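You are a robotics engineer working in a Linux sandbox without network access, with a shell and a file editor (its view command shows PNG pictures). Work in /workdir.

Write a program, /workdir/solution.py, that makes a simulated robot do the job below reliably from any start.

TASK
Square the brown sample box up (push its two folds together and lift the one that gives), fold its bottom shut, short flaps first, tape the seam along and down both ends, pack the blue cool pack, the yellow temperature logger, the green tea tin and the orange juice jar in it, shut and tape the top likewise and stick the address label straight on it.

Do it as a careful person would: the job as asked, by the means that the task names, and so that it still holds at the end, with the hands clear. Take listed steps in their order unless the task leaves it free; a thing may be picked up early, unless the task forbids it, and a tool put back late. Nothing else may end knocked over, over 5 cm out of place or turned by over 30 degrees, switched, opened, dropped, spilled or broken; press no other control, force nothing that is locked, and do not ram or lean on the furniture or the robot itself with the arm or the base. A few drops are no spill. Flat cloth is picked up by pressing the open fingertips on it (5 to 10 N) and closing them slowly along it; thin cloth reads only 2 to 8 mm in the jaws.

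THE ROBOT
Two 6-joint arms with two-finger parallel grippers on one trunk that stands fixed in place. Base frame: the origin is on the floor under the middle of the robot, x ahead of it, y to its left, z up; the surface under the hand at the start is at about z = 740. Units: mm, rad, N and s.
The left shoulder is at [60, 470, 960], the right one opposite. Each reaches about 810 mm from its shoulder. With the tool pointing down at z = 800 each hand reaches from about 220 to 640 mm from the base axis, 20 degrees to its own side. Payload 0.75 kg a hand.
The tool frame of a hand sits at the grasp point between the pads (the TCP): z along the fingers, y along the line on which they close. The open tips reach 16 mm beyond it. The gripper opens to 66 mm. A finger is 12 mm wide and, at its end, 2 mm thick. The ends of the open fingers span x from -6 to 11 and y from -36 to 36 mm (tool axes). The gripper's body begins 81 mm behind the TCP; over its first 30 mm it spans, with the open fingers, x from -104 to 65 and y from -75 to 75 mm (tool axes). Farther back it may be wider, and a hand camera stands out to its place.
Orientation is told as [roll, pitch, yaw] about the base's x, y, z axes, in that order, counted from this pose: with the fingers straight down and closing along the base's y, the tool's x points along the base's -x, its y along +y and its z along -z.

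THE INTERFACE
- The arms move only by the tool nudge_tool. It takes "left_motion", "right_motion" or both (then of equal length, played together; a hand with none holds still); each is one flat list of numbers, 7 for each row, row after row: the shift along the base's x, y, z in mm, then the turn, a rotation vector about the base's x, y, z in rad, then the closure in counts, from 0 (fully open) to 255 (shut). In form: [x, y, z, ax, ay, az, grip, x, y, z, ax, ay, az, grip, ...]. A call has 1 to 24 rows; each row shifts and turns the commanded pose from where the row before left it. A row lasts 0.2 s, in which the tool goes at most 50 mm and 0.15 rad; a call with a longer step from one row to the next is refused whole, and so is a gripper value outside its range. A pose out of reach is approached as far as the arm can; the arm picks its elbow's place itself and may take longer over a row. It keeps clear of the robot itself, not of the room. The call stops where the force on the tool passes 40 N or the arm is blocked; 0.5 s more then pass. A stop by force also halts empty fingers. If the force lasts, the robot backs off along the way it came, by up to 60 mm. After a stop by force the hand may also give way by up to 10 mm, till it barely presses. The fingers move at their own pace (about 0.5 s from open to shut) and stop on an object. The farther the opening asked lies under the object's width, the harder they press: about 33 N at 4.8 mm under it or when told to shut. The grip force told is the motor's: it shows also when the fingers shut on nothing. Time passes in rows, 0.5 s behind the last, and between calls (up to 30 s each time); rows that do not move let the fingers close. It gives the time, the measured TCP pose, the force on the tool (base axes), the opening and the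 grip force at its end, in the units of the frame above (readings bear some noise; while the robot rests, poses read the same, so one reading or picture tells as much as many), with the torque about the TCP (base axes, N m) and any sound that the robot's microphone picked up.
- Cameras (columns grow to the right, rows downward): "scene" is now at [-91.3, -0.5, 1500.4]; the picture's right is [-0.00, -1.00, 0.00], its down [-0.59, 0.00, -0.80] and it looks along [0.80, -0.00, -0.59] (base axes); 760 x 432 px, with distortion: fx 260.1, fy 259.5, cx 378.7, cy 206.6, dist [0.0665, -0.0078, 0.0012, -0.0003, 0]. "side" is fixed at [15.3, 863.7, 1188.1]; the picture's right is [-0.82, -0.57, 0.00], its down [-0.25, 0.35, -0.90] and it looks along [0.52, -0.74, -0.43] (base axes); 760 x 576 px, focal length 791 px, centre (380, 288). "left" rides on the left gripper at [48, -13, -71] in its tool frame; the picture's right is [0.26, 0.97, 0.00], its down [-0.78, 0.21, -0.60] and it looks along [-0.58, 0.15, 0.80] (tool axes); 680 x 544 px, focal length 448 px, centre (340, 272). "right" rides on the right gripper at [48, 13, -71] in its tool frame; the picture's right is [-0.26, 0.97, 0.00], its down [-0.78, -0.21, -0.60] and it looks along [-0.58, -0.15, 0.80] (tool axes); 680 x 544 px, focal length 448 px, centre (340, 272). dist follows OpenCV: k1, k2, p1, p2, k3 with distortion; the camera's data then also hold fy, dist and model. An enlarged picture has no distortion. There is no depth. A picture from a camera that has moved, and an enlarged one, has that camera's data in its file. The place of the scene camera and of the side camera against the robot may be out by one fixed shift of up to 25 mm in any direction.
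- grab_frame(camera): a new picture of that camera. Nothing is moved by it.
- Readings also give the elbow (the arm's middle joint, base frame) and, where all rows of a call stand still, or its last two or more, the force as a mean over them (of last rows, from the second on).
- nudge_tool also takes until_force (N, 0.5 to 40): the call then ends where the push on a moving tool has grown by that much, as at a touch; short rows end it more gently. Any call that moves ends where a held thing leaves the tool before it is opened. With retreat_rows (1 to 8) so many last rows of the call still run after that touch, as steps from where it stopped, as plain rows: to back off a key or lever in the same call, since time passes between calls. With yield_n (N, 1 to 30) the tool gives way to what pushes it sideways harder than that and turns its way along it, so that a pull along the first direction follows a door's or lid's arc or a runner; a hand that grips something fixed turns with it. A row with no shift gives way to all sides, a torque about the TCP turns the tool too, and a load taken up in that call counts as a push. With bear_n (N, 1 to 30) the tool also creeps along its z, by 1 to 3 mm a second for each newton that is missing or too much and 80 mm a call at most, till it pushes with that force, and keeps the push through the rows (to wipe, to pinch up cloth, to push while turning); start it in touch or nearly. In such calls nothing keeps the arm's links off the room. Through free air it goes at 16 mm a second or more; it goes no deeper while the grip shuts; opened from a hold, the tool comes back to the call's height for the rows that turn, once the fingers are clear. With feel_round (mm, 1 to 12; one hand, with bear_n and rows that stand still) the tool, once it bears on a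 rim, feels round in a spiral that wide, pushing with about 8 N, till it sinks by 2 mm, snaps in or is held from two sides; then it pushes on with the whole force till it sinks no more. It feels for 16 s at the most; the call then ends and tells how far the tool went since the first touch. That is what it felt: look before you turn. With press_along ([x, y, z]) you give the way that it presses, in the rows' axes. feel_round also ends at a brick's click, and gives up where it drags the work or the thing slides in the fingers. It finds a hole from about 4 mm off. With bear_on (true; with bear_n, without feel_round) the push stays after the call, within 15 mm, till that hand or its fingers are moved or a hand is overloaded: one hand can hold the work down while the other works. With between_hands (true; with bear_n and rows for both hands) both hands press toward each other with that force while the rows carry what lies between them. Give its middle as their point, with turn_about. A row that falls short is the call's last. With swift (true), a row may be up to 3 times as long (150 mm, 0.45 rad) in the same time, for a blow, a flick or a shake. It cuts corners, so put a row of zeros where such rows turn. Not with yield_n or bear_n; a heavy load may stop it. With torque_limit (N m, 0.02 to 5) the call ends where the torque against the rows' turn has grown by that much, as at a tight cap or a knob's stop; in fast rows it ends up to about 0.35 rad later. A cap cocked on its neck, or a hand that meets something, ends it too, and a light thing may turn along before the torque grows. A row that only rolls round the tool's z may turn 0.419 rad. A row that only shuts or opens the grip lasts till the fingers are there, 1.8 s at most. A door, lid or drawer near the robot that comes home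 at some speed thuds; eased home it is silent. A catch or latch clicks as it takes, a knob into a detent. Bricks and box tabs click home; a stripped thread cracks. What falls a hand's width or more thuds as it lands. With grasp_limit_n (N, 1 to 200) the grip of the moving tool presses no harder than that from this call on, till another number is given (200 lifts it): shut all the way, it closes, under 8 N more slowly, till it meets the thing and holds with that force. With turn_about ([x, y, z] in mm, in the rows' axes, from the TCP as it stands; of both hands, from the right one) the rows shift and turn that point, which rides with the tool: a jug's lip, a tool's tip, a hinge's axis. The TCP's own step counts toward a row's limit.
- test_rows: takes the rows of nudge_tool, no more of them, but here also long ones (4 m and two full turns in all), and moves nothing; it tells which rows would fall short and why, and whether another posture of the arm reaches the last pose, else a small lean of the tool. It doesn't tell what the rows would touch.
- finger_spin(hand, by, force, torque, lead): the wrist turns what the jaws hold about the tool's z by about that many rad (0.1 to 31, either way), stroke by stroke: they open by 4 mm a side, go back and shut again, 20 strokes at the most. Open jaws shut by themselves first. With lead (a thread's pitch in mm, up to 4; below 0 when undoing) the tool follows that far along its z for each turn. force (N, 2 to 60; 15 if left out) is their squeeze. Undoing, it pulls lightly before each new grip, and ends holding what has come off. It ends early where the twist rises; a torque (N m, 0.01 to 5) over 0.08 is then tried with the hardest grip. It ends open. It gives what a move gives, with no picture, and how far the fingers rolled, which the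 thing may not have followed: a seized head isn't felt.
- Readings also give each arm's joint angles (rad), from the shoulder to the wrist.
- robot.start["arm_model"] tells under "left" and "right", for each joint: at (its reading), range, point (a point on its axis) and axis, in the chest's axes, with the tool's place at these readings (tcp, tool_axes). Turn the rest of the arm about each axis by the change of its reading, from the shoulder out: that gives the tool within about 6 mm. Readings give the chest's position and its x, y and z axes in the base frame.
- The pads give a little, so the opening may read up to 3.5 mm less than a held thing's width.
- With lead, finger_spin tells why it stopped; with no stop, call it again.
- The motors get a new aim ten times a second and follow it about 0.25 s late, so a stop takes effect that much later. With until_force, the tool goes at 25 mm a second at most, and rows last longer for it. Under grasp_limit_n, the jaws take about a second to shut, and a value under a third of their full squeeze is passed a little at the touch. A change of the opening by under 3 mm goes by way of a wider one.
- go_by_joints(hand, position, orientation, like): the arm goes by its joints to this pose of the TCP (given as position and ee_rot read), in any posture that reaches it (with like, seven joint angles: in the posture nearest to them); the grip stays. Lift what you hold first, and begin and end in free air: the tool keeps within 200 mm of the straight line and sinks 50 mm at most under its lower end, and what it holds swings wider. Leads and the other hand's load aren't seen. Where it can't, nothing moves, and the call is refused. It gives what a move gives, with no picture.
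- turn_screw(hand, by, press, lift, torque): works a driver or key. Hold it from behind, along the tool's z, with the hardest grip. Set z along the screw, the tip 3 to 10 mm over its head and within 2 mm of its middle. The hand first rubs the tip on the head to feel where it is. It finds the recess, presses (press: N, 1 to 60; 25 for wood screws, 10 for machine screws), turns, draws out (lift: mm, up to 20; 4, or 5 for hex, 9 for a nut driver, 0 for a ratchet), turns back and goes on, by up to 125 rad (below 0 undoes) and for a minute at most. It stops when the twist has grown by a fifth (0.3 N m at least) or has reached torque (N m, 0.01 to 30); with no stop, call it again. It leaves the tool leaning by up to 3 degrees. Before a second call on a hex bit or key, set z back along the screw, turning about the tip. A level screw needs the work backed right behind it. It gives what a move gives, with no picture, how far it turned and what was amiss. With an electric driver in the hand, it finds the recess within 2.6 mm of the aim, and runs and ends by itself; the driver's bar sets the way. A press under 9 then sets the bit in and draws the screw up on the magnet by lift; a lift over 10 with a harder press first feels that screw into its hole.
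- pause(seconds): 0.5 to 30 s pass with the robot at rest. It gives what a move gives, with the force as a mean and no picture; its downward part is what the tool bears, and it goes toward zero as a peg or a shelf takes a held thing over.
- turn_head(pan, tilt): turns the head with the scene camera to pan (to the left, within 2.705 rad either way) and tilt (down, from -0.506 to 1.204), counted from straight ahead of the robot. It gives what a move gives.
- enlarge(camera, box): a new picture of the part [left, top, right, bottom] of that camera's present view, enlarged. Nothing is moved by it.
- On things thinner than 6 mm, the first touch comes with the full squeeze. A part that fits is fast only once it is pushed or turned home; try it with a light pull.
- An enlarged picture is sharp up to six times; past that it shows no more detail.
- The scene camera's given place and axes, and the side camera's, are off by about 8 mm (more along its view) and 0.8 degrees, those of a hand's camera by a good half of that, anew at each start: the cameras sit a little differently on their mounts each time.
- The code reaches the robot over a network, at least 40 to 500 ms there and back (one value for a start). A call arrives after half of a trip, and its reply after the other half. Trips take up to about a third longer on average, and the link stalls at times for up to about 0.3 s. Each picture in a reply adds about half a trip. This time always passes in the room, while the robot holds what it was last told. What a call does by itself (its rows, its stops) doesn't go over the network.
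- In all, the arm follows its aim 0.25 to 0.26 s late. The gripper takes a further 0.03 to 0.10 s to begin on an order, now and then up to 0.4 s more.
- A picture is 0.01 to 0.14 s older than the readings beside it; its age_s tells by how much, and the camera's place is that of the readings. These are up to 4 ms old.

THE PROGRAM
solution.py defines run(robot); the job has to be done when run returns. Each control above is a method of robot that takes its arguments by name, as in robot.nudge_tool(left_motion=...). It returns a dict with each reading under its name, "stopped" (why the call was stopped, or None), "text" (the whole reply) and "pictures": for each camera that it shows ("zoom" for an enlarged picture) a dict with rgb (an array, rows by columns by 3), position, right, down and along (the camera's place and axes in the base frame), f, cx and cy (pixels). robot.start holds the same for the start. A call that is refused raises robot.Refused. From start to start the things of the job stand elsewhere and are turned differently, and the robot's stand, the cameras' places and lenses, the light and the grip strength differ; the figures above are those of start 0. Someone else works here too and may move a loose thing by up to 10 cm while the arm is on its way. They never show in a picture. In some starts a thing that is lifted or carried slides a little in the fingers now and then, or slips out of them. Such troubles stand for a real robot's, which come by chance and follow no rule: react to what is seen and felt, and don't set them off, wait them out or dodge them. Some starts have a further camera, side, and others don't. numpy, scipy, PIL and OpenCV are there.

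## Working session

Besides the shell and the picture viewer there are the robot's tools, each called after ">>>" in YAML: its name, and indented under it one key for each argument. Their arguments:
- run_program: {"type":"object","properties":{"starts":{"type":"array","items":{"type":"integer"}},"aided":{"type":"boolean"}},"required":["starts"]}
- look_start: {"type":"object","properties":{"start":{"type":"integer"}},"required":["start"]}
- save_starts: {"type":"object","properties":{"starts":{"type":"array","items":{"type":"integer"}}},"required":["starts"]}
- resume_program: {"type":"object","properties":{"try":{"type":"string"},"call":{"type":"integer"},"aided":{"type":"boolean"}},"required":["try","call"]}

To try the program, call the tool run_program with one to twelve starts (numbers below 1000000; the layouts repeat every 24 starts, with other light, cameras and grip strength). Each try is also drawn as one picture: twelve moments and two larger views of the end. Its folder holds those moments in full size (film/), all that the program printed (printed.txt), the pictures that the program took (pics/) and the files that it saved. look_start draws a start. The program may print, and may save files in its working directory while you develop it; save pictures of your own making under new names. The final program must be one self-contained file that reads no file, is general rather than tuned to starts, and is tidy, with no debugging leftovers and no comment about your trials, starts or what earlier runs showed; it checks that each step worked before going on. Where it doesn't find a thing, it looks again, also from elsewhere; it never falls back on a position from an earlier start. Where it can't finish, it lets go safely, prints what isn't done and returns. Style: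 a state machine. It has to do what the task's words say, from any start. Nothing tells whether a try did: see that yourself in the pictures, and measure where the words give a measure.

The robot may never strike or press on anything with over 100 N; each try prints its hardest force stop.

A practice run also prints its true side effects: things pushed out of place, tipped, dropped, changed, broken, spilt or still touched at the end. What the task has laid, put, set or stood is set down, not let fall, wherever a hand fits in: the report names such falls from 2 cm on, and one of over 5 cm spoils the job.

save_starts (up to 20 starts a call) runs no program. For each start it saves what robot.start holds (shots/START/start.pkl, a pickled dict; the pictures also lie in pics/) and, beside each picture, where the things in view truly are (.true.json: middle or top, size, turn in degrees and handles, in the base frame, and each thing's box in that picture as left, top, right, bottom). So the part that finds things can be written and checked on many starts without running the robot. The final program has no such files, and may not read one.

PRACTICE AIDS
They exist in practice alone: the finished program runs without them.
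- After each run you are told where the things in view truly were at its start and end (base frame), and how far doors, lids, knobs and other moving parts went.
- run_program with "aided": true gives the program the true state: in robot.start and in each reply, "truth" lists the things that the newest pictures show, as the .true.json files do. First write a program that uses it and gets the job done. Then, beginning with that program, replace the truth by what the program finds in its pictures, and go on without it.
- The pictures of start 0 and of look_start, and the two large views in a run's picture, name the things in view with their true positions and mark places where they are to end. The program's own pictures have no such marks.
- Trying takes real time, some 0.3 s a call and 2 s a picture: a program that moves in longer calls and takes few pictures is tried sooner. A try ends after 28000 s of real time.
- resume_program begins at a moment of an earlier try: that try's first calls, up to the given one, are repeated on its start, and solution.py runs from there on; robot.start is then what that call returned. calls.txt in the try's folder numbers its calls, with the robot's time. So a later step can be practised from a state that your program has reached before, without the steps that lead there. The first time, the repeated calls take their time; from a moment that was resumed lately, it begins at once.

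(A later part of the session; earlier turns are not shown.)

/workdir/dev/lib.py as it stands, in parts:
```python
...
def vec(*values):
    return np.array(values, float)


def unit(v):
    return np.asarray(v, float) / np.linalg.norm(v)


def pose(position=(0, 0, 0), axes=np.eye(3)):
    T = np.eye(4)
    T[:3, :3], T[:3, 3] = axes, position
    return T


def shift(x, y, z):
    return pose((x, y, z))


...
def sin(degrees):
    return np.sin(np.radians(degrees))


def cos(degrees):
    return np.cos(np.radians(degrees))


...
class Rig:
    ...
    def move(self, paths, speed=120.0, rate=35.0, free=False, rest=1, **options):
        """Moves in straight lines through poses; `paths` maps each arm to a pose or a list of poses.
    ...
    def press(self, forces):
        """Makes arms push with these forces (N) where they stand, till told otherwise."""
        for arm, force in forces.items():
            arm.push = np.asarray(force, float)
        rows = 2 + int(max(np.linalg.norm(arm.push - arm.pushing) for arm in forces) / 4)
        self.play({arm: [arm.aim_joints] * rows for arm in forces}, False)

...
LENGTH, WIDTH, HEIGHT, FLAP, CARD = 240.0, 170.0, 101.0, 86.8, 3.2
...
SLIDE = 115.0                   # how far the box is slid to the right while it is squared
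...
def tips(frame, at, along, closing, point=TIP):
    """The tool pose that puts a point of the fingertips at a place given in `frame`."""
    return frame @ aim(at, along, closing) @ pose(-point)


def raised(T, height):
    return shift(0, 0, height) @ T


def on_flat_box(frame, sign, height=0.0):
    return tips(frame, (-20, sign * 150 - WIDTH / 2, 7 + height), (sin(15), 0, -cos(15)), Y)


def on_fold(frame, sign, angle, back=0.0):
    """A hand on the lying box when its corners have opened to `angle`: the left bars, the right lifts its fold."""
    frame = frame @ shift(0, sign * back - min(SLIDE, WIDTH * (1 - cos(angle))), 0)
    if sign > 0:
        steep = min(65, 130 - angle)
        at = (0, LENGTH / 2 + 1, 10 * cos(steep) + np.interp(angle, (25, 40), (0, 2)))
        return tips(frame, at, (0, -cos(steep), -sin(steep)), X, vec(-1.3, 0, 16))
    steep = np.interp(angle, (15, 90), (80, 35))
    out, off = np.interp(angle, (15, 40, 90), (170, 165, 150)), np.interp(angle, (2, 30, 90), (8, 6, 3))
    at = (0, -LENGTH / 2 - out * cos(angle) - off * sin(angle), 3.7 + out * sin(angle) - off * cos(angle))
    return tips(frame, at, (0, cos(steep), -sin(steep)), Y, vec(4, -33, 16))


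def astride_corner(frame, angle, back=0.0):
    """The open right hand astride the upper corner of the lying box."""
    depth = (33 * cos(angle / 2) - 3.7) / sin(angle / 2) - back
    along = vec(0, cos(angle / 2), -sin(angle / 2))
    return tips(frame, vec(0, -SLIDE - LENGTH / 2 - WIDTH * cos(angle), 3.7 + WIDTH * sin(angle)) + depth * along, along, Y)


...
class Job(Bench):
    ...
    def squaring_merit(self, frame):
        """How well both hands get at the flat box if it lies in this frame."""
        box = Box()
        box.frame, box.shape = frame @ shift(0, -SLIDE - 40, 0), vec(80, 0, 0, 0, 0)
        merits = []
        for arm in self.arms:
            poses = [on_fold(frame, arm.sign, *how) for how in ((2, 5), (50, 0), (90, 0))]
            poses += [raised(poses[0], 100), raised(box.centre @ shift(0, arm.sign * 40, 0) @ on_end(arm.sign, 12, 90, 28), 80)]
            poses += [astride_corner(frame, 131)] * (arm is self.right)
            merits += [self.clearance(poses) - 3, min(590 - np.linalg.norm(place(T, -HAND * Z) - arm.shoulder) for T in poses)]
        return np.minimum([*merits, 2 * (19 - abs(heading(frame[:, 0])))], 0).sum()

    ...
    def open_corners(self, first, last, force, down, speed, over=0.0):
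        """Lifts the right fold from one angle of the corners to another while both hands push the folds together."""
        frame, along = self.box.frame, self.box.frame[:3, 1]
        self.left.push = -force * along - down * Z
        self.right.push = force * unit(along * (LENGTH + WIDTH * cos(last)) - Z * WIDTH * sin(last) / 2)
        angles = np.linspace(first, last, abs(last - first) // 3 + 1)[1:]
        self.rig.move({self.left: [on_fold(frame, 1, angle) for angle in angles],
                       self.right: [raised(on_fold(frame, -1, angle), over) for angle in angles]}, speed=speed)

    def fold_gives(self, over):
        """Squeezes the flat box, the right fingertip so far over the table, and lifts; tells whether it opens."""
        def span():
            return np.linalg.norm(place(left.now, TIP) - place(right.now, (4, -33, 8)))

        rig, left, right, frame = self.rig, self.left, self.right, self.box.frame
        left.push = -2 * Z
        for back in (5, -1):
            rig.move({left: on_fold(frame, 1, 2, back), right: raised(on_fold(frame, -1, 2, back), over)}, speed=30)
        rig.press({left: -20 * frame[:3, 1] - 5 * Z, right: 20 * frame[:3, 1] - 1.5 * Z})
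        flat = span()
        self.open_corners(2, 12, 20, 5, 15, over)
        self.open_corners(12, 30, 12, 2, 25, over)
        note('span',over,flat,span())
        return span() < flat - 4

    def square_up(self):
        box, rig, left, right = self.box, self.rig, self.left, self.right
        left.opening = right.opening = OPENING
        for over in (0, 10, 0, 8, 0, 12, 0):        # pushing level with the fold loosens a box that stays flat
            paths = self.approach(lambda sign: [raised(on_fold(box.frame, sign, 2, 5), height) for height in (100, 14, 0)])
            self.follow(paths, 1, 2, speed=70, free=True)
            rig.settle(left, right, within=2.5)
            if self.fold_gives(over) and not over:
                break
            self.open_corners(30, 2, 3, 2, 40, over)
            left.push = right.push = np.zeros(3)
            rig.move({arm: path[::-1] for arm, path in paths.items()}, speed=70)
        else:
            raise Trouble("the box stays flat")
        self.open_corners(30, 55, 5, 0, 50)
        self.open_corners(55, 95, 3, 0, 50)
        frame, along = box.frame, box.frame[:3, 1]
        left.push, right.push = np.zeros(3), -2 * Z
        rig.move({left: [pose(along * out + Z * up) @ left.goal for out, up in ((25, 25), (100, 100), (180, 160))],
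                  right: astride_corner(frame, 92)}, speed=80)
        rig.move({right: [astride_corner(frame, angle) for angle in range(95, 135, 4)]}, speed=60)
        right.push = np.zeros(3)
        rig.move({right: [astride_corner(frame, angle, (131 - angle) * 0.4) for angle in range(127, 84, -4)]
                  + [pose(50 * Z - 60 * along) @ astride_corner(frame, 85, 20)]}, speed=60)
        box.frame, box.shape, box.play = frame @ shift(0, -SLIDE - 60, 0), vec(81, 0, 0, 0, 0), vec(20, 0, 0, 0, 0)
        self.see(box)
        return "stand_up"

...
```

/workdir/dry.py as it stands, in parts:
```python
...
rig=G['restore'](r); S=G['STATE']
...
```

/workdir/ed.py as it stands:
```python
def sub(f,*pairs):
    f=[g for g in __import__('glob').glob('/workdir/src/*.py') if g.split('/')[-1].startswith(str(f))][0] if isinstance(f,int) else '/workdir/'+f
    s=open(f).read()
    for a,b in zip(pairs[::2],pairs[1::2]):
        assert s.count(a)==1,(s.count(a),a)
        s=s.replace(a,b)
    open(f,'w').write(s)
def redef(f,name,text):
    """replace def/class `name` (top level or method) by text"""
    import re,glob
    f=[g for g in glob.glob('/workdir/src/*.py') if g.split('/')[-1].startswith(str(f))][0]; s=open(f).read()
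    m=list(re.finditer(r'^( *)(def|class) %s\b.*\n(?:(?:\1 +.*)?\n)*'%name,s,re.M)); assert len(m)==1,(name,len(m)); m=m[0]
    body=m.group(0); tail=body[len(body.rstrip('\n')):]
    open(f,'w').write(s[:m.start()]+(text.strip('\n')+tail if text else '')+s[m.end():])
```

>>> run_program:
  starts: [3,0,9]
  aided: true

```text
start 3: the program ran to its end; ended at 114 s after 63 calls; force stops 1, the hardest at 45 N; side effects: parcel back is still touched; picture: runs/039_start3/film.png
truly, at the start (base frame, mm): brown sample box middle [415.0, 170.0, 742.0], turned -90.0 degrees; blue cool pack middle [585.0, 454.0, 752.0], turned 176.0 degrees; brown sample box inside top [370.0, 170.0, 828.0], turned -90.0 degrees; yellow temperature logger middle [416.0, 466.0, 750.0], turned -163.0 degrees; green tea tin middle [301.0, 328.0, 760.0], turned 100.0 degrees; orange juice jar middle [407.0, 358.0, 770.0], turned 14.0 degrees; address label middle [410.0, -390.0, 815.0], turned -90.0 degrees; brown sample box back bottom flap middle [321.0, 0.0, 752.0], turned to 0.0 degrees (shut 90.0, open 0.0); brown sample box back wall middle [415.0, 0.0, 752.0], turned to 178.0 degrees (shut 90.0, open 0.0); brown sample box back top flap middle [509.0, 0.0, 752.0], turned to 0.0 degrees (shut 90.0, open 0.0); brown sample box front bottom flap middle [321.0, 170.0, 742.0], turned to 0.0 degrees (shut 90.0, open 0.0); brown sample box left bottom flap middle [325.0, 205.0, 749.0], turned to 0.0 degrees (shut 90.0, open 0.0); brown sample box left wall middle [415.0, 205.0, 749.0], turned to 2.0 degrees (shut 90.0, open 0.0); red tape gun middle [424.0, -233.0, 769.0], turned 5.0 degrees; brown sample box front top flap middle [509.0, 170.0, 742.0],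 turned to 0.0 degrees (shut 90.0, open 0.0); brown sample box left top flap middle [505.0, 205.0, 749.0], turned to 0.0 degrees (shut 90.0, open 0.0)
truly, at the end (base frame, mm): brown sample box middle [330.0, 133.0, 742.0], turned -84.0 degrees; blue cool pack middle [585.0, 454.0, 752.0], turned 176.0 degrees; brown sample box inside top [286.0, 129.0, 829.0], turned -84.0 degrees; yellow temperature logger middle [416.0, 466.0, 750.0], turned -163.0 degrees; green tea tin middle [301.0, 328.0, 760.0], turned 100.0 degrees; orange juice jar middle [407.0, 358.0, 770.0], turned 14.0 degrees; address label middle [410.0, -390.0, 815.0], turned -90.0 degrees; brown sample box back wall middle [347.0, -36.0, 751.0], turned to 178.0 degrees (shut 90.0, open 0.0); brown sample box left wall middle [327.0, 168.0, 749.0], turned to 2.0 degrees (shut 90.0, open 0.0); brown sample box back top flap middle [440.0, -27.0, 751.0], turned to 0.0 degrees (shut 90.0, open 0.0); red tape gun middle [424.0, -233.0, 769.0], turned 5.0 degrees; brown sample box left top flap middle [416.0, 177.0, 749.0], turned to 0.0 degrees (shut 90.0, open 0.0); brown sample box left bottom flap middle [237.0, 160.0, 749.0], turned to 0.0 degrees (shut 90.0, open 0.0); brown sample box back bottom flap middle [253.0, -45.0, 751.0], turned to 0.0 degrees (shut 90.0, open 0.0); brown sample box front top flap middle [424.0, 142.0, 742.0], turned to 0.0 degrees (shut 90.0, open 0.0); brown sample box front bottom flap middle [237.0, 124.0, 742.0], turned to 0.1 degrees (shut 90.0, open 0.0)
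truly, parts that move: brown sample box back bottom flap turns from 90 (shut) to 0 (open) degrees: 0 at the start, 0 to 0 on the way, 0 at the end; brown sample box back wall turns from 90 (shut) to 0 (open) degrees: 178 at the start, 178 to 178 on the way, 178 at the end; brown sample box back top flap turns from 90 (shut) to 0 (open) degrees: 0 at the start, 0 to 0 on the way, 0 at the end; brown sample box front bottom flap turns from 90 (shut) to 0 (open) degrees: 0 at the start, 0 to 0.1 on the way, 0.1 at the end; brown sample box left bottom flap turns from 90 (shut) to 0 (open) degrees: 0 at the start, 0 to 0 on the way, 0 at the end; brown sample box left wall turns from 90 (shut) to 0 (open) degrees: 2 at the start, 2 to 2 on the way, 2 at the end; brown sample box front top flap turns from 90 (shut) to 0 (open) degrees: 0 at the start, 0 to 0 on the way, 0 at the end; brown sample box left top flap turns from 90 (shut) to 0 (open) degrees: 0 at the start, 0 to 0 on the way, 0 at the end
ended in square_up lying call 63
EXC Trouble('the arm was stopped: stopped in row 3 (left hand): the force on the tool passed its limit at 45 N (th [('main', 1812), ('square_up', 1465), ('fold_gives', 1450), ('move', 392), ('_p', 1724), ('play', 364)]
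real 104 cpu 11

start 0: the program ran to its end; ended at 98 s after 58 calls; force stops 1, the hardest at 40 N; side effects: parcel right is still touched; parcel left is still touched; picture: runs/039_start0/film.png
truly, at the start (base frame, mm): brown sample box middle [489.0, 138.0, 742.0], turned -100.0 degrees; blue cool pack middle [582.0, 355.0, 752.0], turned 25.0 degrees; brown sample box inside top [445.0, 146.0, 828.0], turned -100.0 degrees; yellow temperature logger middle [520.0, 529.0, 750.0], turned -2.0 degrees; green tea tin middle [444.0, 345.0, 760.0], turned -58.0 degrees; orange juice jar middle [375.0, 510.0, 770.0], turned 165.0 degrees; address label middle [561.0, -421.0, 815.0], turned -66.0 degrees; brown sample box back bottom flap middle [367.0, -13.0, 752.0], turned to 0.0 degrees (shut 90.0, open 0.0); brown sample box right bottom flap middle [364.0, -48.0, 745.0], turned to -0.0 degrees (shut 90.0, open 0.0); brown sample box back wall middle [459.0, -29.0, 752.0], turned to 178.0 degrees (shut 90.0, open 0.0); brown sample box back top flap middle [551.0, -45.0, 752.0], turned to 0.0 degrees (shut 90.0, open 0.0); brown sample box front bottom flap middle [396.0, 155.0, 742.0], turned to 0.0 degrees (shut 90.0, open 0.0); brown sample box left bottom flap middle [406.0, 189.0, 749.0], turned to 0.0 degrees (shut 90.0, open 0.0); brown sample box left wall middle [495.0, 173.0, 749.0], turned to 2.0 degrees (shut 90.0, open 0.0); brown sample box front top flap middle [581.0, 122.0, 742.0], turned to 0.0 degrees (shut 90.0, open 0.0); brown sample box left top flap middle [583.0, 157.0, 749.0], turned to 0.0 degrees (shut 90.0, open 0.0)
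truly, at the end (base frame, mm): brown sample box middle [485.0, 62.0, 796.0], turned -98.0 degrees; blue cool pack middle [582.0, 355.0, 752.0], turned 25.0 degrees; brown sample box inside top [447.0, 108.0, 873.0], turned -98.0 degrees; yellow temperature logger middle [520.0, 529.0, 750.0], turned -2.0 degrees; green tea tin middle [444.0, 345.0, 760.0], turned -58.0 degrees; orange juice jar middle [375.0, 510.0, 770.0], turned 165.0 degrees; address label middle [561.0, -421.0, 815.0], turned -66.0 degrees; brown sample box back wall middle [465.0, -71.0, 902.0], turned to 170.1 degrees (shut 90.0, open 0.0); brown sample box left wall middle [491.0, 102.0, 796.0], turned to 10.0 degrees (shut 90.0, open 0.0); brown sample box back top flap middle [558.0, -84.0, 902.0], turned to 0.0 degrees (shut 90.0, open 0.0); brown sample box right bottom flap middle [370.0, -98.0, 902.0], turned to -0.0 degrees (shut 90.0, open 0.0); brown sample box back bottom flap middle [372.0, -57.0, 902.0], turned to 0.0 degrees (shut 90.0, open 0.0); brown sample box left top flap middle [580.0, 89.0, 796.0], turned to 0.0 degrees (shut 90.0, open 0.0); brown sample box left bottom flap middle [402.0, 116.0, 796.0], turned to 0.0 degrees (shut 90.0, open 0.0); brown sample box front top flap middle [578.0, 48.0, 796.0], turned to 0.2 degrees (shut 90.0, open 0.0); brown sample box front bottom flap middle [392.0, 76.0, 796.0], turned to 0.2 degrees (shut 90.0, open 0.0)
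truly, parts that move: brown sample box back bottom flap turns from 90 (shut) to 0 (open) degrees: 0 at the start, 0 to 0 on the way, 0 at the end; brown sample box right bottom flap turns from 90 (shut) to 0 (open) degrees: -0 at the start, -0 to -0 on the way, -0 at the end; brown sample box back wall turns from 90 (shut) to 0 (open) degrees: 178 at the start, 146.2 to 178 on the way, 170.1 at the end; brown sample box back top flap turns from 90 (shut) to 0 (open) degrees: 0 at the start, 0 to 0 on the way, 0 at the end; brown sample box front bottom flap turns from 90 (shut) to 0 (open) degrees: 0 at the start, 0 to 0.2 on the way, 0.2 at the end; brown sample box left bottom flap turns from 90 (shut) to 0 (open) degrees: 0 at the start, 0 to 0 on the way, 0 at the end; brown sample box left wall turns from 90 (shut) to 0 (open) degrees: 2 at the start, 2 to 33.8 on the way, 10 at the end; brown sample box front top flap turns from 90 (shut) to 0 (open) degrees: 0 at the start, 0 to 0.2 on the way, 0.2 at the end
ended in square_up lying call 58
EXC Trouble('the arm was stopped: stopped in row 13 (right hand): the force on the tool passed its limit at 40 N ( [('main', 1812), ('square_up', 1473), ('open_corners', 1439), ('move', 392), ('_p', 1724), ('play', 364)]
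real 94 cpu 10

start 9: the program ran to its end; ended at 102 s after 66 calls; force stops 1, the hardest at 48 N; side effects: parcel right is still touched; parcel left is still touched; parcel back is still touched; picture: runs/039_start9/film.png
truly, at the start (base frame, mm): brown sample box middle [380.0, 17.0, 742.0], turned -94.0 degrees; blue cool pack middle [487.0, 307.0, 752.0], turned 177.0 degrees; brown sample box inside top [336.0, 20.0, 828.0], turned -94.0 degrees; yellow temperature logger middle [428.0, 439.0, 750.0], turned 36.0 degrees; green tea tin middle [298.0, 250.0, 760.0], turned 47.0 degrees; orange juice jar middle [451.0, 192.0, 770.0], turned 19.0 degrees; address label middle [454.0, -576.0, 815.0], turned -57.0 degrees; brown sample box back bottom flap middle [274.0, -146.0, 752.0], turned to 0.0 degrees (shut 90.0, open 0.0); brown sample box left wall middle [383.0, 52.0, 749.0], turned to 2.0 degrees (shut 90.0, open 0.0); brown sample box left bottom flap middle [293.0, 58.0, 749.0], turned to 0.0 degrees (shut 90.0, open 0.0); brown sample box back wall middle [368.0, -153.0, 752.0], turned to 178.0 degrees (shut 90.0, open 0.0); brown sample box front bottom flap middle [287.0, 24.0, 742.0], turned to 0.0 degrees (shut 90.0, open 0.0); brown sample box left top flap middle [472.0, 45.0, 749.0], turned to 0.0 degrees (shut 90.0, open 0.0); brown sample box front top flap middle [474.0, 10.0, 742.0], turned to 0.0 degrees (shut 90.0, open 0.0); brown sample box back top flap middle [461.0, -160.0, 752.0], turned to 0.0 degrees (shut 90.0, open 0.0)
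truly, at the end (base frame, mm): brown sample box middle [356.0, -80.0, 791.0], turned -93.0 degrees; blue cool pack middle [487.0, 307.0, 752.0], turned 177.0 degrees; brown sample box inside top [313.0, -42.0, 870.0], turned -93.0 degrees; yellow temperature logger middle [428.0, 439.0, 750.0], turned 36.0 degrees; green tea tin middle [298.0, 250.0, 760.0], turned 47.0 degrees; orange juice jar middle [451.0, 192.0, 770.0], turned 19.0 degrees; address label middle [454.0, -576.0, 815.0], turned -57.0 degrees; brown sample box back wall middle [350.0, -207.0, 905.0], turned to 163.6 degrees (shut 90.0, open 0.0); brown sample box left wall middle [358.0, -33.0, 800.0], turned to 16.4 degrees (shut 90.0, open 0.0); brown sample box back top flap middle [443.0, -211.0, 905.0], turned to 0.0 degrees (shut 90.0, open 0.0); brown sample box right bottom flap middle [258.0, -250.0, 895.0], turned to 0.1 degrees (shut 90.0, open 0.0); brown sample box left top flap middle [448.0, -37.0, 800.0], turned to 0.0 degrees (shut 90.0, open 0.0); brown sample box back bottom flap middle [256.0, -203.0, 905.0], turned to 0.0 degrees (shut 90.0, open 0.0); brown sample box left bottom flap middle [268.0, -29.0, 800.0], turned to 0.0 degrees (shut 90.0, open 0.0); brown sample box front top flap middle [449.0, -84.0, 791.0], turned to 0.1 degrees (shut 90.0, open 0.0); brown sample box front bottom flap middle [262.0, -75.0, 791.0], turned to 0.3 degrees (shut 90.0, open 0.0)
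truly, parts that move: brown sample box back bottom flap turns from 90 (shut) to 0 (open) degrees: 0 at the start, 0 to 0 on the way, 0 at the end; brown sample box left wall turns from 90 (shut) to 0 (open) degrees: 2 at the start, 2 to 36 on the way, 16.4 at the end; brown sample box left bottom flap turns from 90 (shut) to 0 (open) degrees: 0 at the start, 0 to 0 on the way, 0 at the end; brown sample box back wall turns from 90 (shut) to 0 (open) degrees: 178 at the start, 144 to 178 on the way, 163.6 at the end; brown sample box front bottom flap turns from 90 (shut) to 0 (open) degrees: 0 at the start, 0 to 0.3 on the way, 0.3 at the end; brown sample box left top flap turns from 90 (shut) to 0 (open) degrees: 0 at the start, 0 to 0 on the way, 0 at the end; brown sample box front top flap turns from 90 (shut) to 0 (open) degrees: 0 at the start, 0 to 0.1 on the way, 0.1 at the end; brown sample box back top flap turns from 90 (shut) to 0 (open) degrees: 0 at the start, 0 to 0 on the way, 0 at the end
ended in square_up lying call 66
EXC Trouble('the arm was stopped: stopped in row 12 (right hand): the force on the tool passed its limit at 48 N ( [('main', 1812), ('square_up', 1473), ('open_corners', 1439), ('move', 392), ('_p', 1724), ('play', 364)]
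real 101 cpu 10
```

```bash
cd /workdir && cut -c1-200 runs/039_start3/notes.txt; grep -h span runs/039*/notes.txt; ./lg 039_3 60 63 b | sed 's/ r\[[^]]*\]//g'; ./lg 039_0 54 58 b| sed 's/ r\[[^]]*\]//g';./lg 039_9 62 66 b| sed 's/ r\[[^]]*\]//g';  python3 - <<'E'
import cv2,glob,numpy as np
ims=[cv2.imread(f)[90:330,180:580] for s in (3,0,9) for f in sorted(glob.glob(f'/workdir/runs/039_start{s}/film/*'))[-2:]]
cv2.imwrite('/workdir/v/m.png',cv2.resize(np.hstack([np.vstack(ims[i:i+2]) for i in (0,2,4)]),None,fx=1.2,fy=1.2))
E
```

```text
== survey lying call 0 t 0 cpu 1
gauge [-3.4  3.8  0.   0.   0.   0.1]
== make_room lying call 46 t 83 cpu 9
  47 see box q 0.93 moved 1.2 [411.4 173.1] -0.0 [2. 0. 0. 0. 0.] br[-4.7 86.2 -0. ] le[  2.3 121.2   0. ] lw=2
  49 see box q 0.96 moved 0.5 [411.4 172.9] -0.2 [2. 0. 0. 0. 0.] br[-4.7 86.3  0. ] ba[  5.3 -83.7  -0.7] le[  2.3 121.3   0.2] bw=178 lw=2
    51 press l 4N off [ 0.6 -1.9  5.1] F [-5.7  2.5 20.3] r 4N off [2.6 2.1 5.7] F [-3.  -3.2 22.8]
    53 press l 0N off [4.5 1.  4.7] F [ 5.3 -1.6 -0.7] r 0N off [4.7 5.2 7.6] F [5.1 4.2 1.4]
  55 see box q 0.65 moved 5.3 [324.5 137. ] 6.6 [2. 0. 0. 0. 0.] br[-4.7 83.9 -2.8] ba[  5.3 -85.7   1.5] le[  2.3 119.   -3.8] bw=178 lw=2
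== square_up lying call 56 t 101 cpu 11
  60 see box q 0.97 moved 2.9 [326.5 135.4] 5.6 [2. 0. 0. 0. 0.] br[-4.7 85.6 -1. ] ba[  5.3 -84.    0.5] le[  2.3 120.8  -1.5] bw=178 lw=2
  ! 63 ['stopped in row 3 (left hand): the force on the tool passed its limit at 45 N (the readings are from after the stop); the commanded pose is now the measured one']
span 0 414.5086274555381 399.5881280927404
span 0 413.6460002632214 392.43595794825023
61 110 l tip [ -1.1 131.   15.4] off [-1.1  0.2 -0.6] F[-4.2  2.2  2.8] w66 q4 -0.43 | r tip [  -0.3 -260.6   21.9] off [-0.5  2.1  0.5] F[2.5 1.8 3.1] w66 q4 0.71
62 112 l tip [ -0.3 130.5   2.7] off [-0.3 -0.2  0.7] F[-10.5   8.8  18.2] w64 q4 -0.41 | r tip [  -0.8 -262.9    8. ] off [-0.8 -0.2  0.6] F[1.  0.6 2.3] w66 q4 0.67
63 113 l tip [  0.6 130.3   2.8] off [ 0.9 -0.4  0.3] F[-1.1  4.   6.8] w66 q4 -0.41 | r tip [  -0.1 -259.3    7.2] off [-0.  -0.1  0. ] F[ 2.3  2.2 -0.1] w66 q4 0.68
54 86 l tip [  3.9 125.8   2.5] off [4.1 0.5 0.5] F[-2.7 23.9 16.3] w66 q4 0.87 | r tip [   2.3 -254.7   10.3] off [2.6 1.7 2.9] F[ -7.8 -25.6   0.9] w66 q4 0.87
55 89 l tip [  4.  125.6   2.6] off [4.5 2.8 0.6] F[-4.9 24.4 15.4] w66 q4 0.87 | r tip [   3.  -251.7   39.7] off [4.1 6.7 2.1] F[ -3.7 -15.5  -2.2] w66 q4 0.91
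56 92 l tip [  3.9 105.7   2.8] off [4.2 2.  0.2] F[ 1.3 12.1  8.9] w66 q4 0.87 | r tip [   0.9 -249.5   97.9] off [2.5 9.4 5.2] F[ 6.  -0.4  0.8] w66 q4 0.86
57 95 l tip [-2.  49.6  3.2] off [-2.6 -3.3 -0.8] F[-5.6  3.5  0.8] w66 q4 0.84 | r tip [   0.4 -254.6  150.9] off [1.4 6.4 0. ] F[ 7.1  4.7 -1.6] w66 q4 0.78
58 98 l tip [ 8.1 35.9  5. ] off [-1.  -0.3 -0.3] F[4.5 0.5 4.2] w66 q4 1.00 | r tip [  23.  -227.1  185.2] off [-0.   0.2  0.5] F[ 3.8  1.6 -0.1] w66 q4 0.72
62 90 l tip [  4.3 124.3   2.8] off [ 4.3 -0.6  0.8] F[-1.1 24.5  8.6] w66 q4 0.47 | r tip [  -0.1 -255.4    7.6] off [-0.   1.4  0.2] F[ -7.5 -24.7   0.8] w66 q4 0.51
63 93 l tip [  3.8 122.6   2.5] off [3.8 0.4 0.6] F[-3.2 24.7  6.4] w66 q4 0.47 | r tip [   3.  -254.3   38.9] off [3.2 4.5 1.2] F[ -2.  -15.7  -3.7] w66 q4 0.58
64 96 l tip [-2.  96.7  4.7] off [-2.3 -6.3  2.1] F[-3.8  9.7  1.3] w66 q4 0.48 | r tip [   0.2 -252.2   95.4] off [0.5 7.  2.6] F[ 5.7 -0.9 -3.9] w66 q4 0.68
65 99 l tip [-0.6 49.2  7.4] off [-0.7 -4.   3.4] F[-4.8  7.1  1.5] w66 q4 0.51 | r tip [   0.4 -258.6  152.2] off [0.5 2.4 1.3] F[ 6.5  1.  -2.3] w66 q4 0.83
66 102 l tip [ 8.3 21.3  8.2] off [-0.  -0.3  0.5] F[-1.1  5.4  6.2] w66 q4 0.58 | r tip [  10.5 -239.8  177. ] off [-0.1  0.1  0.1] F[ 0.5 -0.3 -1.4] w66 q4 0.93
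```

View /workdir/v/m.png

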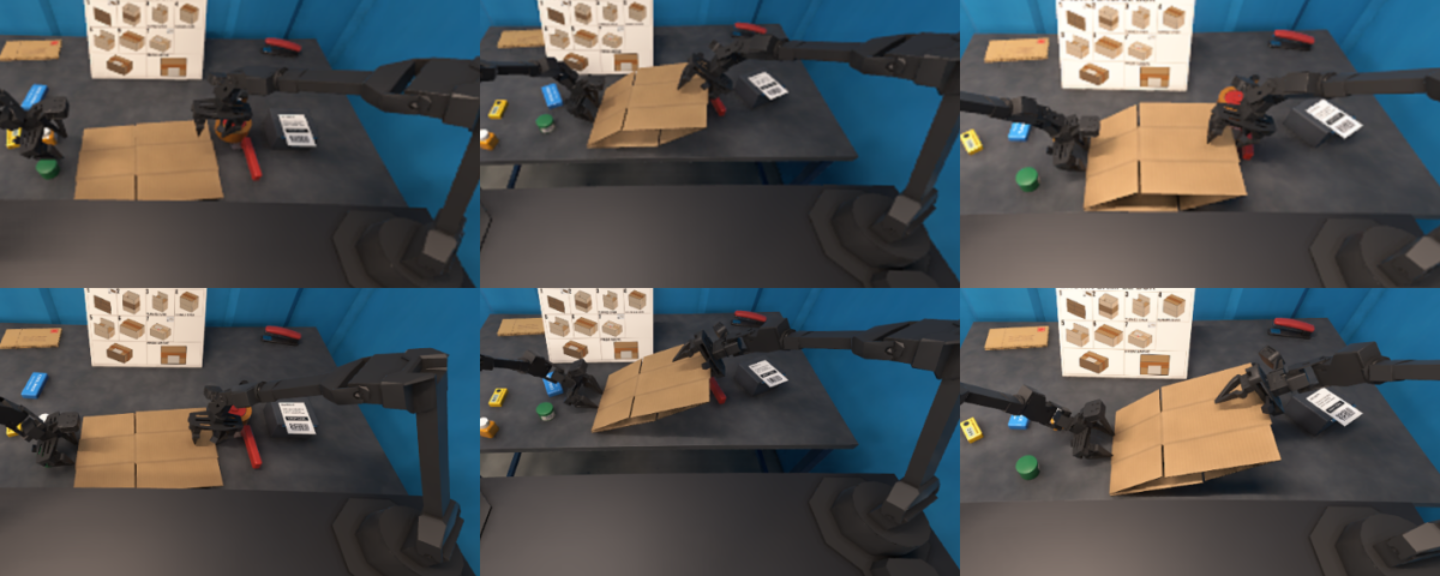

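```bash
cd /workdir && python3 - <<'E'
from ed import *
redef(55,'on_fold','''
def on_fold(frame, sign, angle, back=0.0):
    """A hand on the lying box when its corners have opened to `angle`.

    The left fingertips stand on the table and lean so that their corners meet the middle of the fold. The right
    hand has one finger behind its fold and the other just over the box.
    """
    frame = frame @ shift(0, sign * back - np.interp(angle, (42, 90), (0, SLIDE)), 0)
    if sign > 0:
        steep = min(65, 130 - angle)
        at = (0, LENGTH / 2 + 1, 10 * cos(steep) + np.interp(angle, (30, 45), (0, 4)))
        return tips(frame, at, (0, -cos(steep), -sin(steep)), X, vec(-1.3, 0, 16))
    steep = np.interp(angle, (108, 132), (80, 66))
    out, off = np.interp(angle, (2, 90, 132), (170, 161, 155)), np.interp(angle, (2, 90), (8, 4))
    at = (0, -LENGTH / 2 - out * cos(angle) - off * sin(angle), 3.7 + out * sin(angle) - off * cos(angle))
    return tips(frame, at, (0, cos(steep), -sin(steep)), Y, vec(4, -33, 16))
''')
redef(55,'astride_corner','')
sub(55,"7 + height)","11 + height)")
sub(60,"""            poses = [on_fold(frame, arm.sign, *how) for how in ((2, 5), (50, 0), (90, 0))]""","""            poses = [on_fold(frame, arm.sign, *how) for how in ((2, 5), (42, 0), (90, 0))]""",
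"""[astride_corner(frame, 131)] * (arm is self.right)""","""[on_fold(frame, -1, angle) for angle in (108, 132) if arm is self.right]""",
"""        rig, left, right, frame = self.rig, self.left, self.right, self.box.frame
        left.push = -2 * Z
        for back in (5, -1):
            rig.move({left: on_fold(frame, 1, 2, back), right: raised(on_fold(frame, -1, 2, back), over)}, speed=30)
        rig.press({left: -20 * frame[:3, 1] - 5 * Z, right: 20 * frame[:3, 1] - 1.5 * Z})
""","""        box, rig, left, right = self.box, self.rig, self.left, self.right
        rig.move({left: on_fold(box.frame, 1, 2, 5), right: raised(on_fold(box.frame, -1, 2, 5), over)}, speed=30)
        box.frame = box.frame @ shift(0, 5, 0)
        rig.move({right: raised(on_fold(box.frame, -1, 2, -2), over)}, speed=30)
        rig.press({left: -19 * box.frame[:3, 1] - 4 * Z, right: 20 * box.frame[:3, 1] - 1.5 * Z})
""",
"""self.open_corners(2, 12, 20, 5, 15, over)""","""self.open_corners(2, 12, 20, 4, 15, over)""",
"""        self.right.push = force * unit(along * (LENGTH + WIDTH * cos(last)) - Z * WIDTH * sin(last) / 2)
""","""        self.right.push = force * along - min(last / 10, 3) * Z
""",
"""        self.open_corners(30, 55, 5, 0, 50)
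        self.open_corners(55, 95, 3, 0, 50)
""","""        self.open_corners(30, 55, 4, 0, 50)
        self.open_corners(55, 95, 2, 0, 50)
""",
"""        left.push, right.push = np.zeros(3), -2 * Z
        rig.move({left: [pose(along * out + Z * up) @ left.goal for out, up in ((25, 25), (100, 100), (180, 160))],
                  right: astride_corner(frame, 92)}, speed=80)
        rig.move({right: [astride_corner(frame, angle) for angle in range(95, 135, 4)]}, speed=60)
        right.push = np.zeros(3)
        rig.move({right: [astride_corner(frame, angle, (131 - angle) * 0.4) for angle in range(127, 84, -4)]
                  + [pose(50 * Z - 60 * along) @ astride_corner(frame, 85, 20)]}, speed=60)
""","""        left.push, right.push = np.zeros(3), -3 * Z
        rig.move({left: [pose(along * out + Z * up) @ left.goal for out, up in ((25, 25), (100, 100), (180, 160))]}, speed=80)
        rig.move({right: [on_fold(frame, -1, angle) for angle in range(96, 133, 4)]}, speed=60)     # past square: it springs back
        right.push = np.zeros(3)
        rig.move({right: [raised(on_fold(frame, -1, angle), (132 - angle) / 3) for angle in range(128, 83, -4)]
                  + [raised(on_fold(frame, -1, 84, 40), 60)]}, speed=60)
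""")
E
./b dev/job.py; ./dry.py 3 | tail -1; ./dry.py 0 | tail -1; ./dry.py 9 | tail -1
```

```text
dry ok 416 calls 743 s
dry ok 409 calls 740 s
dry ok 409 calls 740 s
```

>>> run_program:
  starts: [3,0,9]
  aided: true

```text
start 3: the program ran to its end; ended at 196 s after 104 calls; force stops 0; side effects: none; picture: runs/040_start3/film.png
truly, at the start (base frame, mm): brown sample box middle [415.0, 170.0, 742.0], turned -90.0 degrees; blue cool pack middle [585.0, 454.0, 752.0], turned 176.0 degrees; brown sample box inside top [370.0, 170.0, 828.0], turned -90.0 degrees; yellow temperature logger middle [416.0, 466.0, 750.0], turned -163.0 degrees; green tea tin middle [301.0, 328.0, 760.0], turned 100.0 degrees; orange juice jar middle [407.0, 358.0, 770.0], turned 14.0 degrees; address label middle [410.0, -390.0, 815.0], turned -90.0 degrees; brown sample box back bottom flap middle [321.0, 0.0, 752.0], turned to 0.0 degrees (shut 90.0, open 0.0); brown sample box back wall middle [415.0, 0.0, 752.0], turned to 178.0 degrees (shut 90.0, open 0.0); brown sample box back top flap middle [509.0, 0.0, 752.0], turned to 0.0 degrees (shut 90.0, open 0.0); brown sample box front bottom flap middle [321.0, 170.0, 742.0], turned to 0.0 degrees (shut 90.0, open 0.0); brown sample box left bottom flap middle [325.0, 205.0, 749.0], turned to 0.0 degrees (shut 90.0, open 0.0); brown sample box left wall middle [415.0, 205.0, 749.0], turned to 2.0 degrees (shut 90.0, open 0.0); red tape gun middle [424.0, -233.0, 769.0], turned 5.0 degrees; brown sample box front top flap middle [509.0, 170.0, 742.0], turned to 0.0 degrees (shut 90.0, open 0.0); brown sample box left top flap middle [505.0, 205.0, 749.0], turned to 0.0 degrees (shut 90.0, open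 0.0)
truly, at the end (base frame, mm): brown sample box middle [337.0, 143.0, 742.0], turned -75.0 degrees; blue cool pack middle [585.0, 454.0, 752.0], turned 176.0 degrees; brown sample box inside top [294.0, 132.0, 828.0], turned -75.0 degrees; yellow temperature logger middle [416.0, 466.0, 750.0], turned -163.0 degrees; green tea tin middle [301.0, 328.0, 760.0], turned 100.0 degrees; orange juice jar middle [407.0, 358.0, 770.0], turned 14.0 degrees; address label middle [410.0, -390.0, 815.0], turned -90.0 degrees; label feeder middle [436.0, -390.0, 777.0], turned -90.0 degrees; brown sample box left top flap middle [410.0, 221.0, 800.0], turned to -1.1 degrees (shut 90.0, open 0.0); brown sample box left wall middle [323.0, 197.0, 800.0], turned to 39.9 degrees (shut 90.0, open 0.0); red tape gun middle [424.0, -233.0, 769.0], turned 5.0 degrees
truly, parts that move: brown sample box back bottom flap turns from 90 (shut) to 0 (open) degrees: 0 at the start, 0 to 0.3 on the way, 0.2 at the end; brown sample box back wall turns from 90 (shut) to 0 (open) degrees: 178 at the start, 48.2 to 178 on the way, 140.1 at the end; brown sample box back top flap turns from 90 (shut) to 0 (open) degrees: 0 at the start, 0 to 0.2 on the way, 0.2 at the end; brown sample box front bottom flap turns from 90 (shut) to 0 (open) degrees: 0 at the start, 0 to 0.4 on the way, 0.4 at the end; brown sample box left bottom flap turns from 90 (shut) to 0 (open) degrees: 0 at the start, 0 to 0 on the way, 0 at the end; brown sample box left wall turns from 90 (shut) to 0 (open) degrees: 2 at the start, 2 to 131.8 on the way, 39.9 at the end; brown sample box front top flap turns from 90 (shut) to 0 (open) degrees: 0 at the start, 0 to 1.4 on the way, 1.1 at the end; brown sample box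 left top flap turns from 90 (shut) to 0 (open) degrees: 0 at the start, -1.2 to 0.2 on the way, -1.1 at the end
ended in stand_up bottom call 104
EXC Trouble('the left arm does not reach') [('main', 1808), ('stand_up', 1485), ('_s', 1778), ('see', 1202), ('search_views', 1191), ('swing', 1217), ('swing', 432)]
real 151 cpu 14

start 0: the program ran to its end; ended at 167 s after 102 calls; force stops 0; side effects: none; picture: runs/040_start0/film.png
truly, at the start (base frame, mm): brown sample box middle [489.0, 138.0, 742.0], turned -100.0 degrees; blue cool pack middle [582.0, 355.0, 752.0], turned 25.0 degrees; brown sample box inside top [445.0, 146.0, 828.0], turned -100.0 degrees; yellow temperature logger middle [520.0, 529.0, 750.0], turned -2.0 degrees; green tea tin middle [444.0, 345.0, 760.0], turned -58.0 degrees; orange juice jar middle [375.0, 510.0, 770.0], turned 165.0 degrees; address label middle [561.0, -421.0, 815.0], turned -66.0 degrees; brown sample box back bottom flap middle [367.0, -13.0, 752.0], turned to 0.0 degrees (shut 90.0, open 0.0); brown sample box right bottom flap middle [364.0, -48.0, 745.0], turned to -0.0 degrees (shut 90.0, open 0.0); brown sample box back wall middle [459.0, -29.0, 752.0], turned to 178.0 degrees (shut 90.0, open 0.0); brown sample box back top flap middle [551.0, -45.0, 752.0], turned to 0.0 degrees (shut 90.0, open 0.0); brown sample box front bottom flap middle [396.0, 155.0, 742.0], turned to 0.0 degrees (shut 90.0, open 0.0); brown sample box left bottom flap middle [406.0, 189.0, 749.0], turned to 0.0 degrees (shut 90.0, open 0.0); brown sample box left wall middle [495.0, 173.0, 749.0], turned to 2.0 degrees (shut 90.0, open 0.0); brown sample box front top flap middle [581.0, 122.0, 742.0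], turned to 0.0 degrees (shut 90.0, open 0.0); brown sample box left top flap middle [583.0, 157.0, 749.0], turned to 0.0 degrees (shut 90.0, open 0.0)
truly, at the end (base frame, mm): brown sample box middle [365.0, 114.0, 742.0], turned -92.0 degrees; blue cool pack middle [582.0, 355.0, 752.0], turned 25.0 degrees; brown sample box inside top [320.0, 115.0, 828.0], turned -92.0 degrees; yellow temperature logger middle [520.0, 529.0, 750.0], turned -2.0 degrees; green tea tin middle [444.0, 345.0, 760.0], turned -58.0 degrees; orange juice jar middle [375.0, 510.0, 770.0], turned 165.0 degrees; address label middle [561.0, -421.0, 815.0], turned -66.0 degrees; brown sample box left top flap middle [457.0, 173.0, 806.0], turned to 0.0 degrees (shut 90.0, open 0.0); brown sample box left wall middle [367.0, 176.0, 806.0], turned to 45.8 degrees (shut 90.0, open 0.0); label feeder middle [585.0, -411.0, 777.0], turned -66.0 degrees
truly, parts that move: brown sample box back bottom flap turns from 90 (shut) to 0 (open) degrees: 0 at the start, 0 to 0 on the way, 0 at the end; brown sample box right bottom flap turns from 90 (shut) to 0 (open) degrees: -0 at the start, -0.1 to -0 on the way, -0.1 at the end; brown sample box back wall turns from 90 (shut) to 0 (open) degrees: 178 at the start, 48.9 to 178 on the way, 134.2 at the end; brown sample box back top flap turns from 90 (shut) to 0 (open) degrees: 0 at the start, 0 to 0 on the way, 0 at the end; brown sample box front bottom flap turns from 90 (shut) to 0 (open) degrees: 0 at the start, 0 to 0.1 on the way, 0 at the end; brown sample box left bottom flap turns from 90 (shut) to 0 (open) degrees: 0 at the start, 0 to 0 on the way, 0 at the end; brown sample box left wall turns from 90 (shut) to 0 (open) degrees: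 2 at the start, 2 to 131.1 on the way, 45.8 at the end; brown sample box front top flap turns from 90 (shut) to 0 (open) degrees: 0 at the start, 0 to 0.4 on the way, 0.2 at the end
ended in stand_up bottom call 102
EXC Trouble('the left arm does not reach') [('main', 1808), ('stand_up', 1485), ('_s', 1778), ('see', 1202), ('search_views', 1191), ('swing', 1217), ('swing', 432)]
real 136 cpu 13

start 9: the program ran to its end; ended at 157 s after 100 calls; force stops 0; side effects: none; picture: runs/040_start9/film.png
truly, at the start (base frame, mm): brown sample box middle [380.0, 17.0, 742.0], turned -94.0 degrees; blue cool pack middle [487.0, 307.0, 752.0], turned 177.0 degrees; brown sample box inside top [336.0, 20.0, 828.0], turned -94.0 degrees; yellow temperature logger middle [428.0, 439.0, 750.0], turned 36.0 degrees; green tea tin middle [298.0, 250.0, 760.0], turned 47.0 degrees; orange juice jar middle [451.0, 192.0, 770.0], turned 19.0 degrees; address label middle [454.0, -576.0, 815.0], turned -57.0 degrees; brown sample box back bottom flap middle [274.0, -146.0, 752.0], turned to 0.0 degrees (shut 90.0, open 0.0); brown sample box left wall middle [383.0, 52.0, 749.0], turned to 2.0 degrees (shut 90.0, open 0.0); brown sample box left bottom flap middle [293.0, 58.0, 749.0], turned to 0.0 degrees (shut 90.0, open 0.0); brown sample box back wall middle [368.0, -153.0, 752.0], turned to 178.0 degrees (shut 90.0, open 0.0); brown sample box front bottom flap middle [287.0, 24.0, 742.0], turned to 0.0 degrees (shut 90.0, open 0.0); brown sample box left top flap middle [472.0, 45.0, 749.0], turned to 0.0 degrees (shut 90.0, open 0.0); brown sample box front top flap middle [474.0, 10.0, 742.0], turned to 0.0 degrees (shut 90.0, open 0.0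); brown sample box back top flap middle [461.0, -160.0, 752.0], turned to 0.0 degrees (shut 90.0, open 0.0)
truly, at the end (base frame, mm): brown sample box middle [386.0, 10.0, 742.0], turned -83.0 degrees; blue cool pack middle [487.0, 307.0, 752.0], turned 177.0 degrees; brown sample box inside top [342.0, 5.0, 828.0], turned -83.0 degrees; yellow temperature logger middle [428.0, 439.0, 750.0], turned 36.0 degrees; green tea tin middle [298.0, 250.0, 760.0], turned 47.0 degrees; orange juice jar middle [451.0, 192.0, 770.0], turned 19.0 degrees; address label middle [454.0, -576.0, 815.0], turned -57.0 degrees; label feeder middle [476.0, -562.0, 777.0], turned -57.0 degrees; red tape gun middle [511.0, -348.0, 769.0], turned -11.0 degrees; brown sample box right bottom flap middle [316.0, -162.0, 817.0], turned to 0.0 degrees (shut 90.0, open 0.0); brown sample box back bottom flap middle [303.0, -83.0, 894.0], turned to 0.0 degrees (shut 90.0, open 0.0)
truly, parts that move: brown sample box back bottom flap turns from 90 (shut) to 0 (open) degrees: 0 at the start, 0 to 0 on the way, 0 at the end; brown sample box left wall turns from 90 (shut) to 0 (open) degrees: 2 at the start, 2 to 130.3 on the way, 60.7 at the end; brown sample box left bottom flap turns from 90 (shut) to 0 (open) degrees: 0 at the start, 0 to 0 on the way, 0 at the end; brown sample box back wall turns from 90 (shut) to 0 (open) degrees: 178 at the start, 49.7 to 178 on the way, 119.3 at the end; brown sample box front bottom flap turns from 90 (shut) to 0 (open) degrees: 0 at the start, 0 to 0.4 on the way, 0.4 at the end; brown sample box left top flap turns from 90 (shut) to 0 (open) degrees: 0 at the start, 0 to 0 on the way, 0 at the end; brown sample box front top flap turns from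 90 (shut) to 0 (open) degrees: 0 at the start, 0 to 0.9 on the way, 0.9 at the end; brown sample box back top flap turns from 90 (shut) to 0 (open) degrees: 0 at the start, 0 to 0 on the way, 0 at the end
ended in stand_up bottom call 100
EXC Trouble('the left arm does not reach') [('main', 1808), ('stand_up', 1485), ('_s', 1778), ('see', 1202), ('search_views', 1191), ('swing', 1217), ('swing', 432)]
real 131 cpu 12
```

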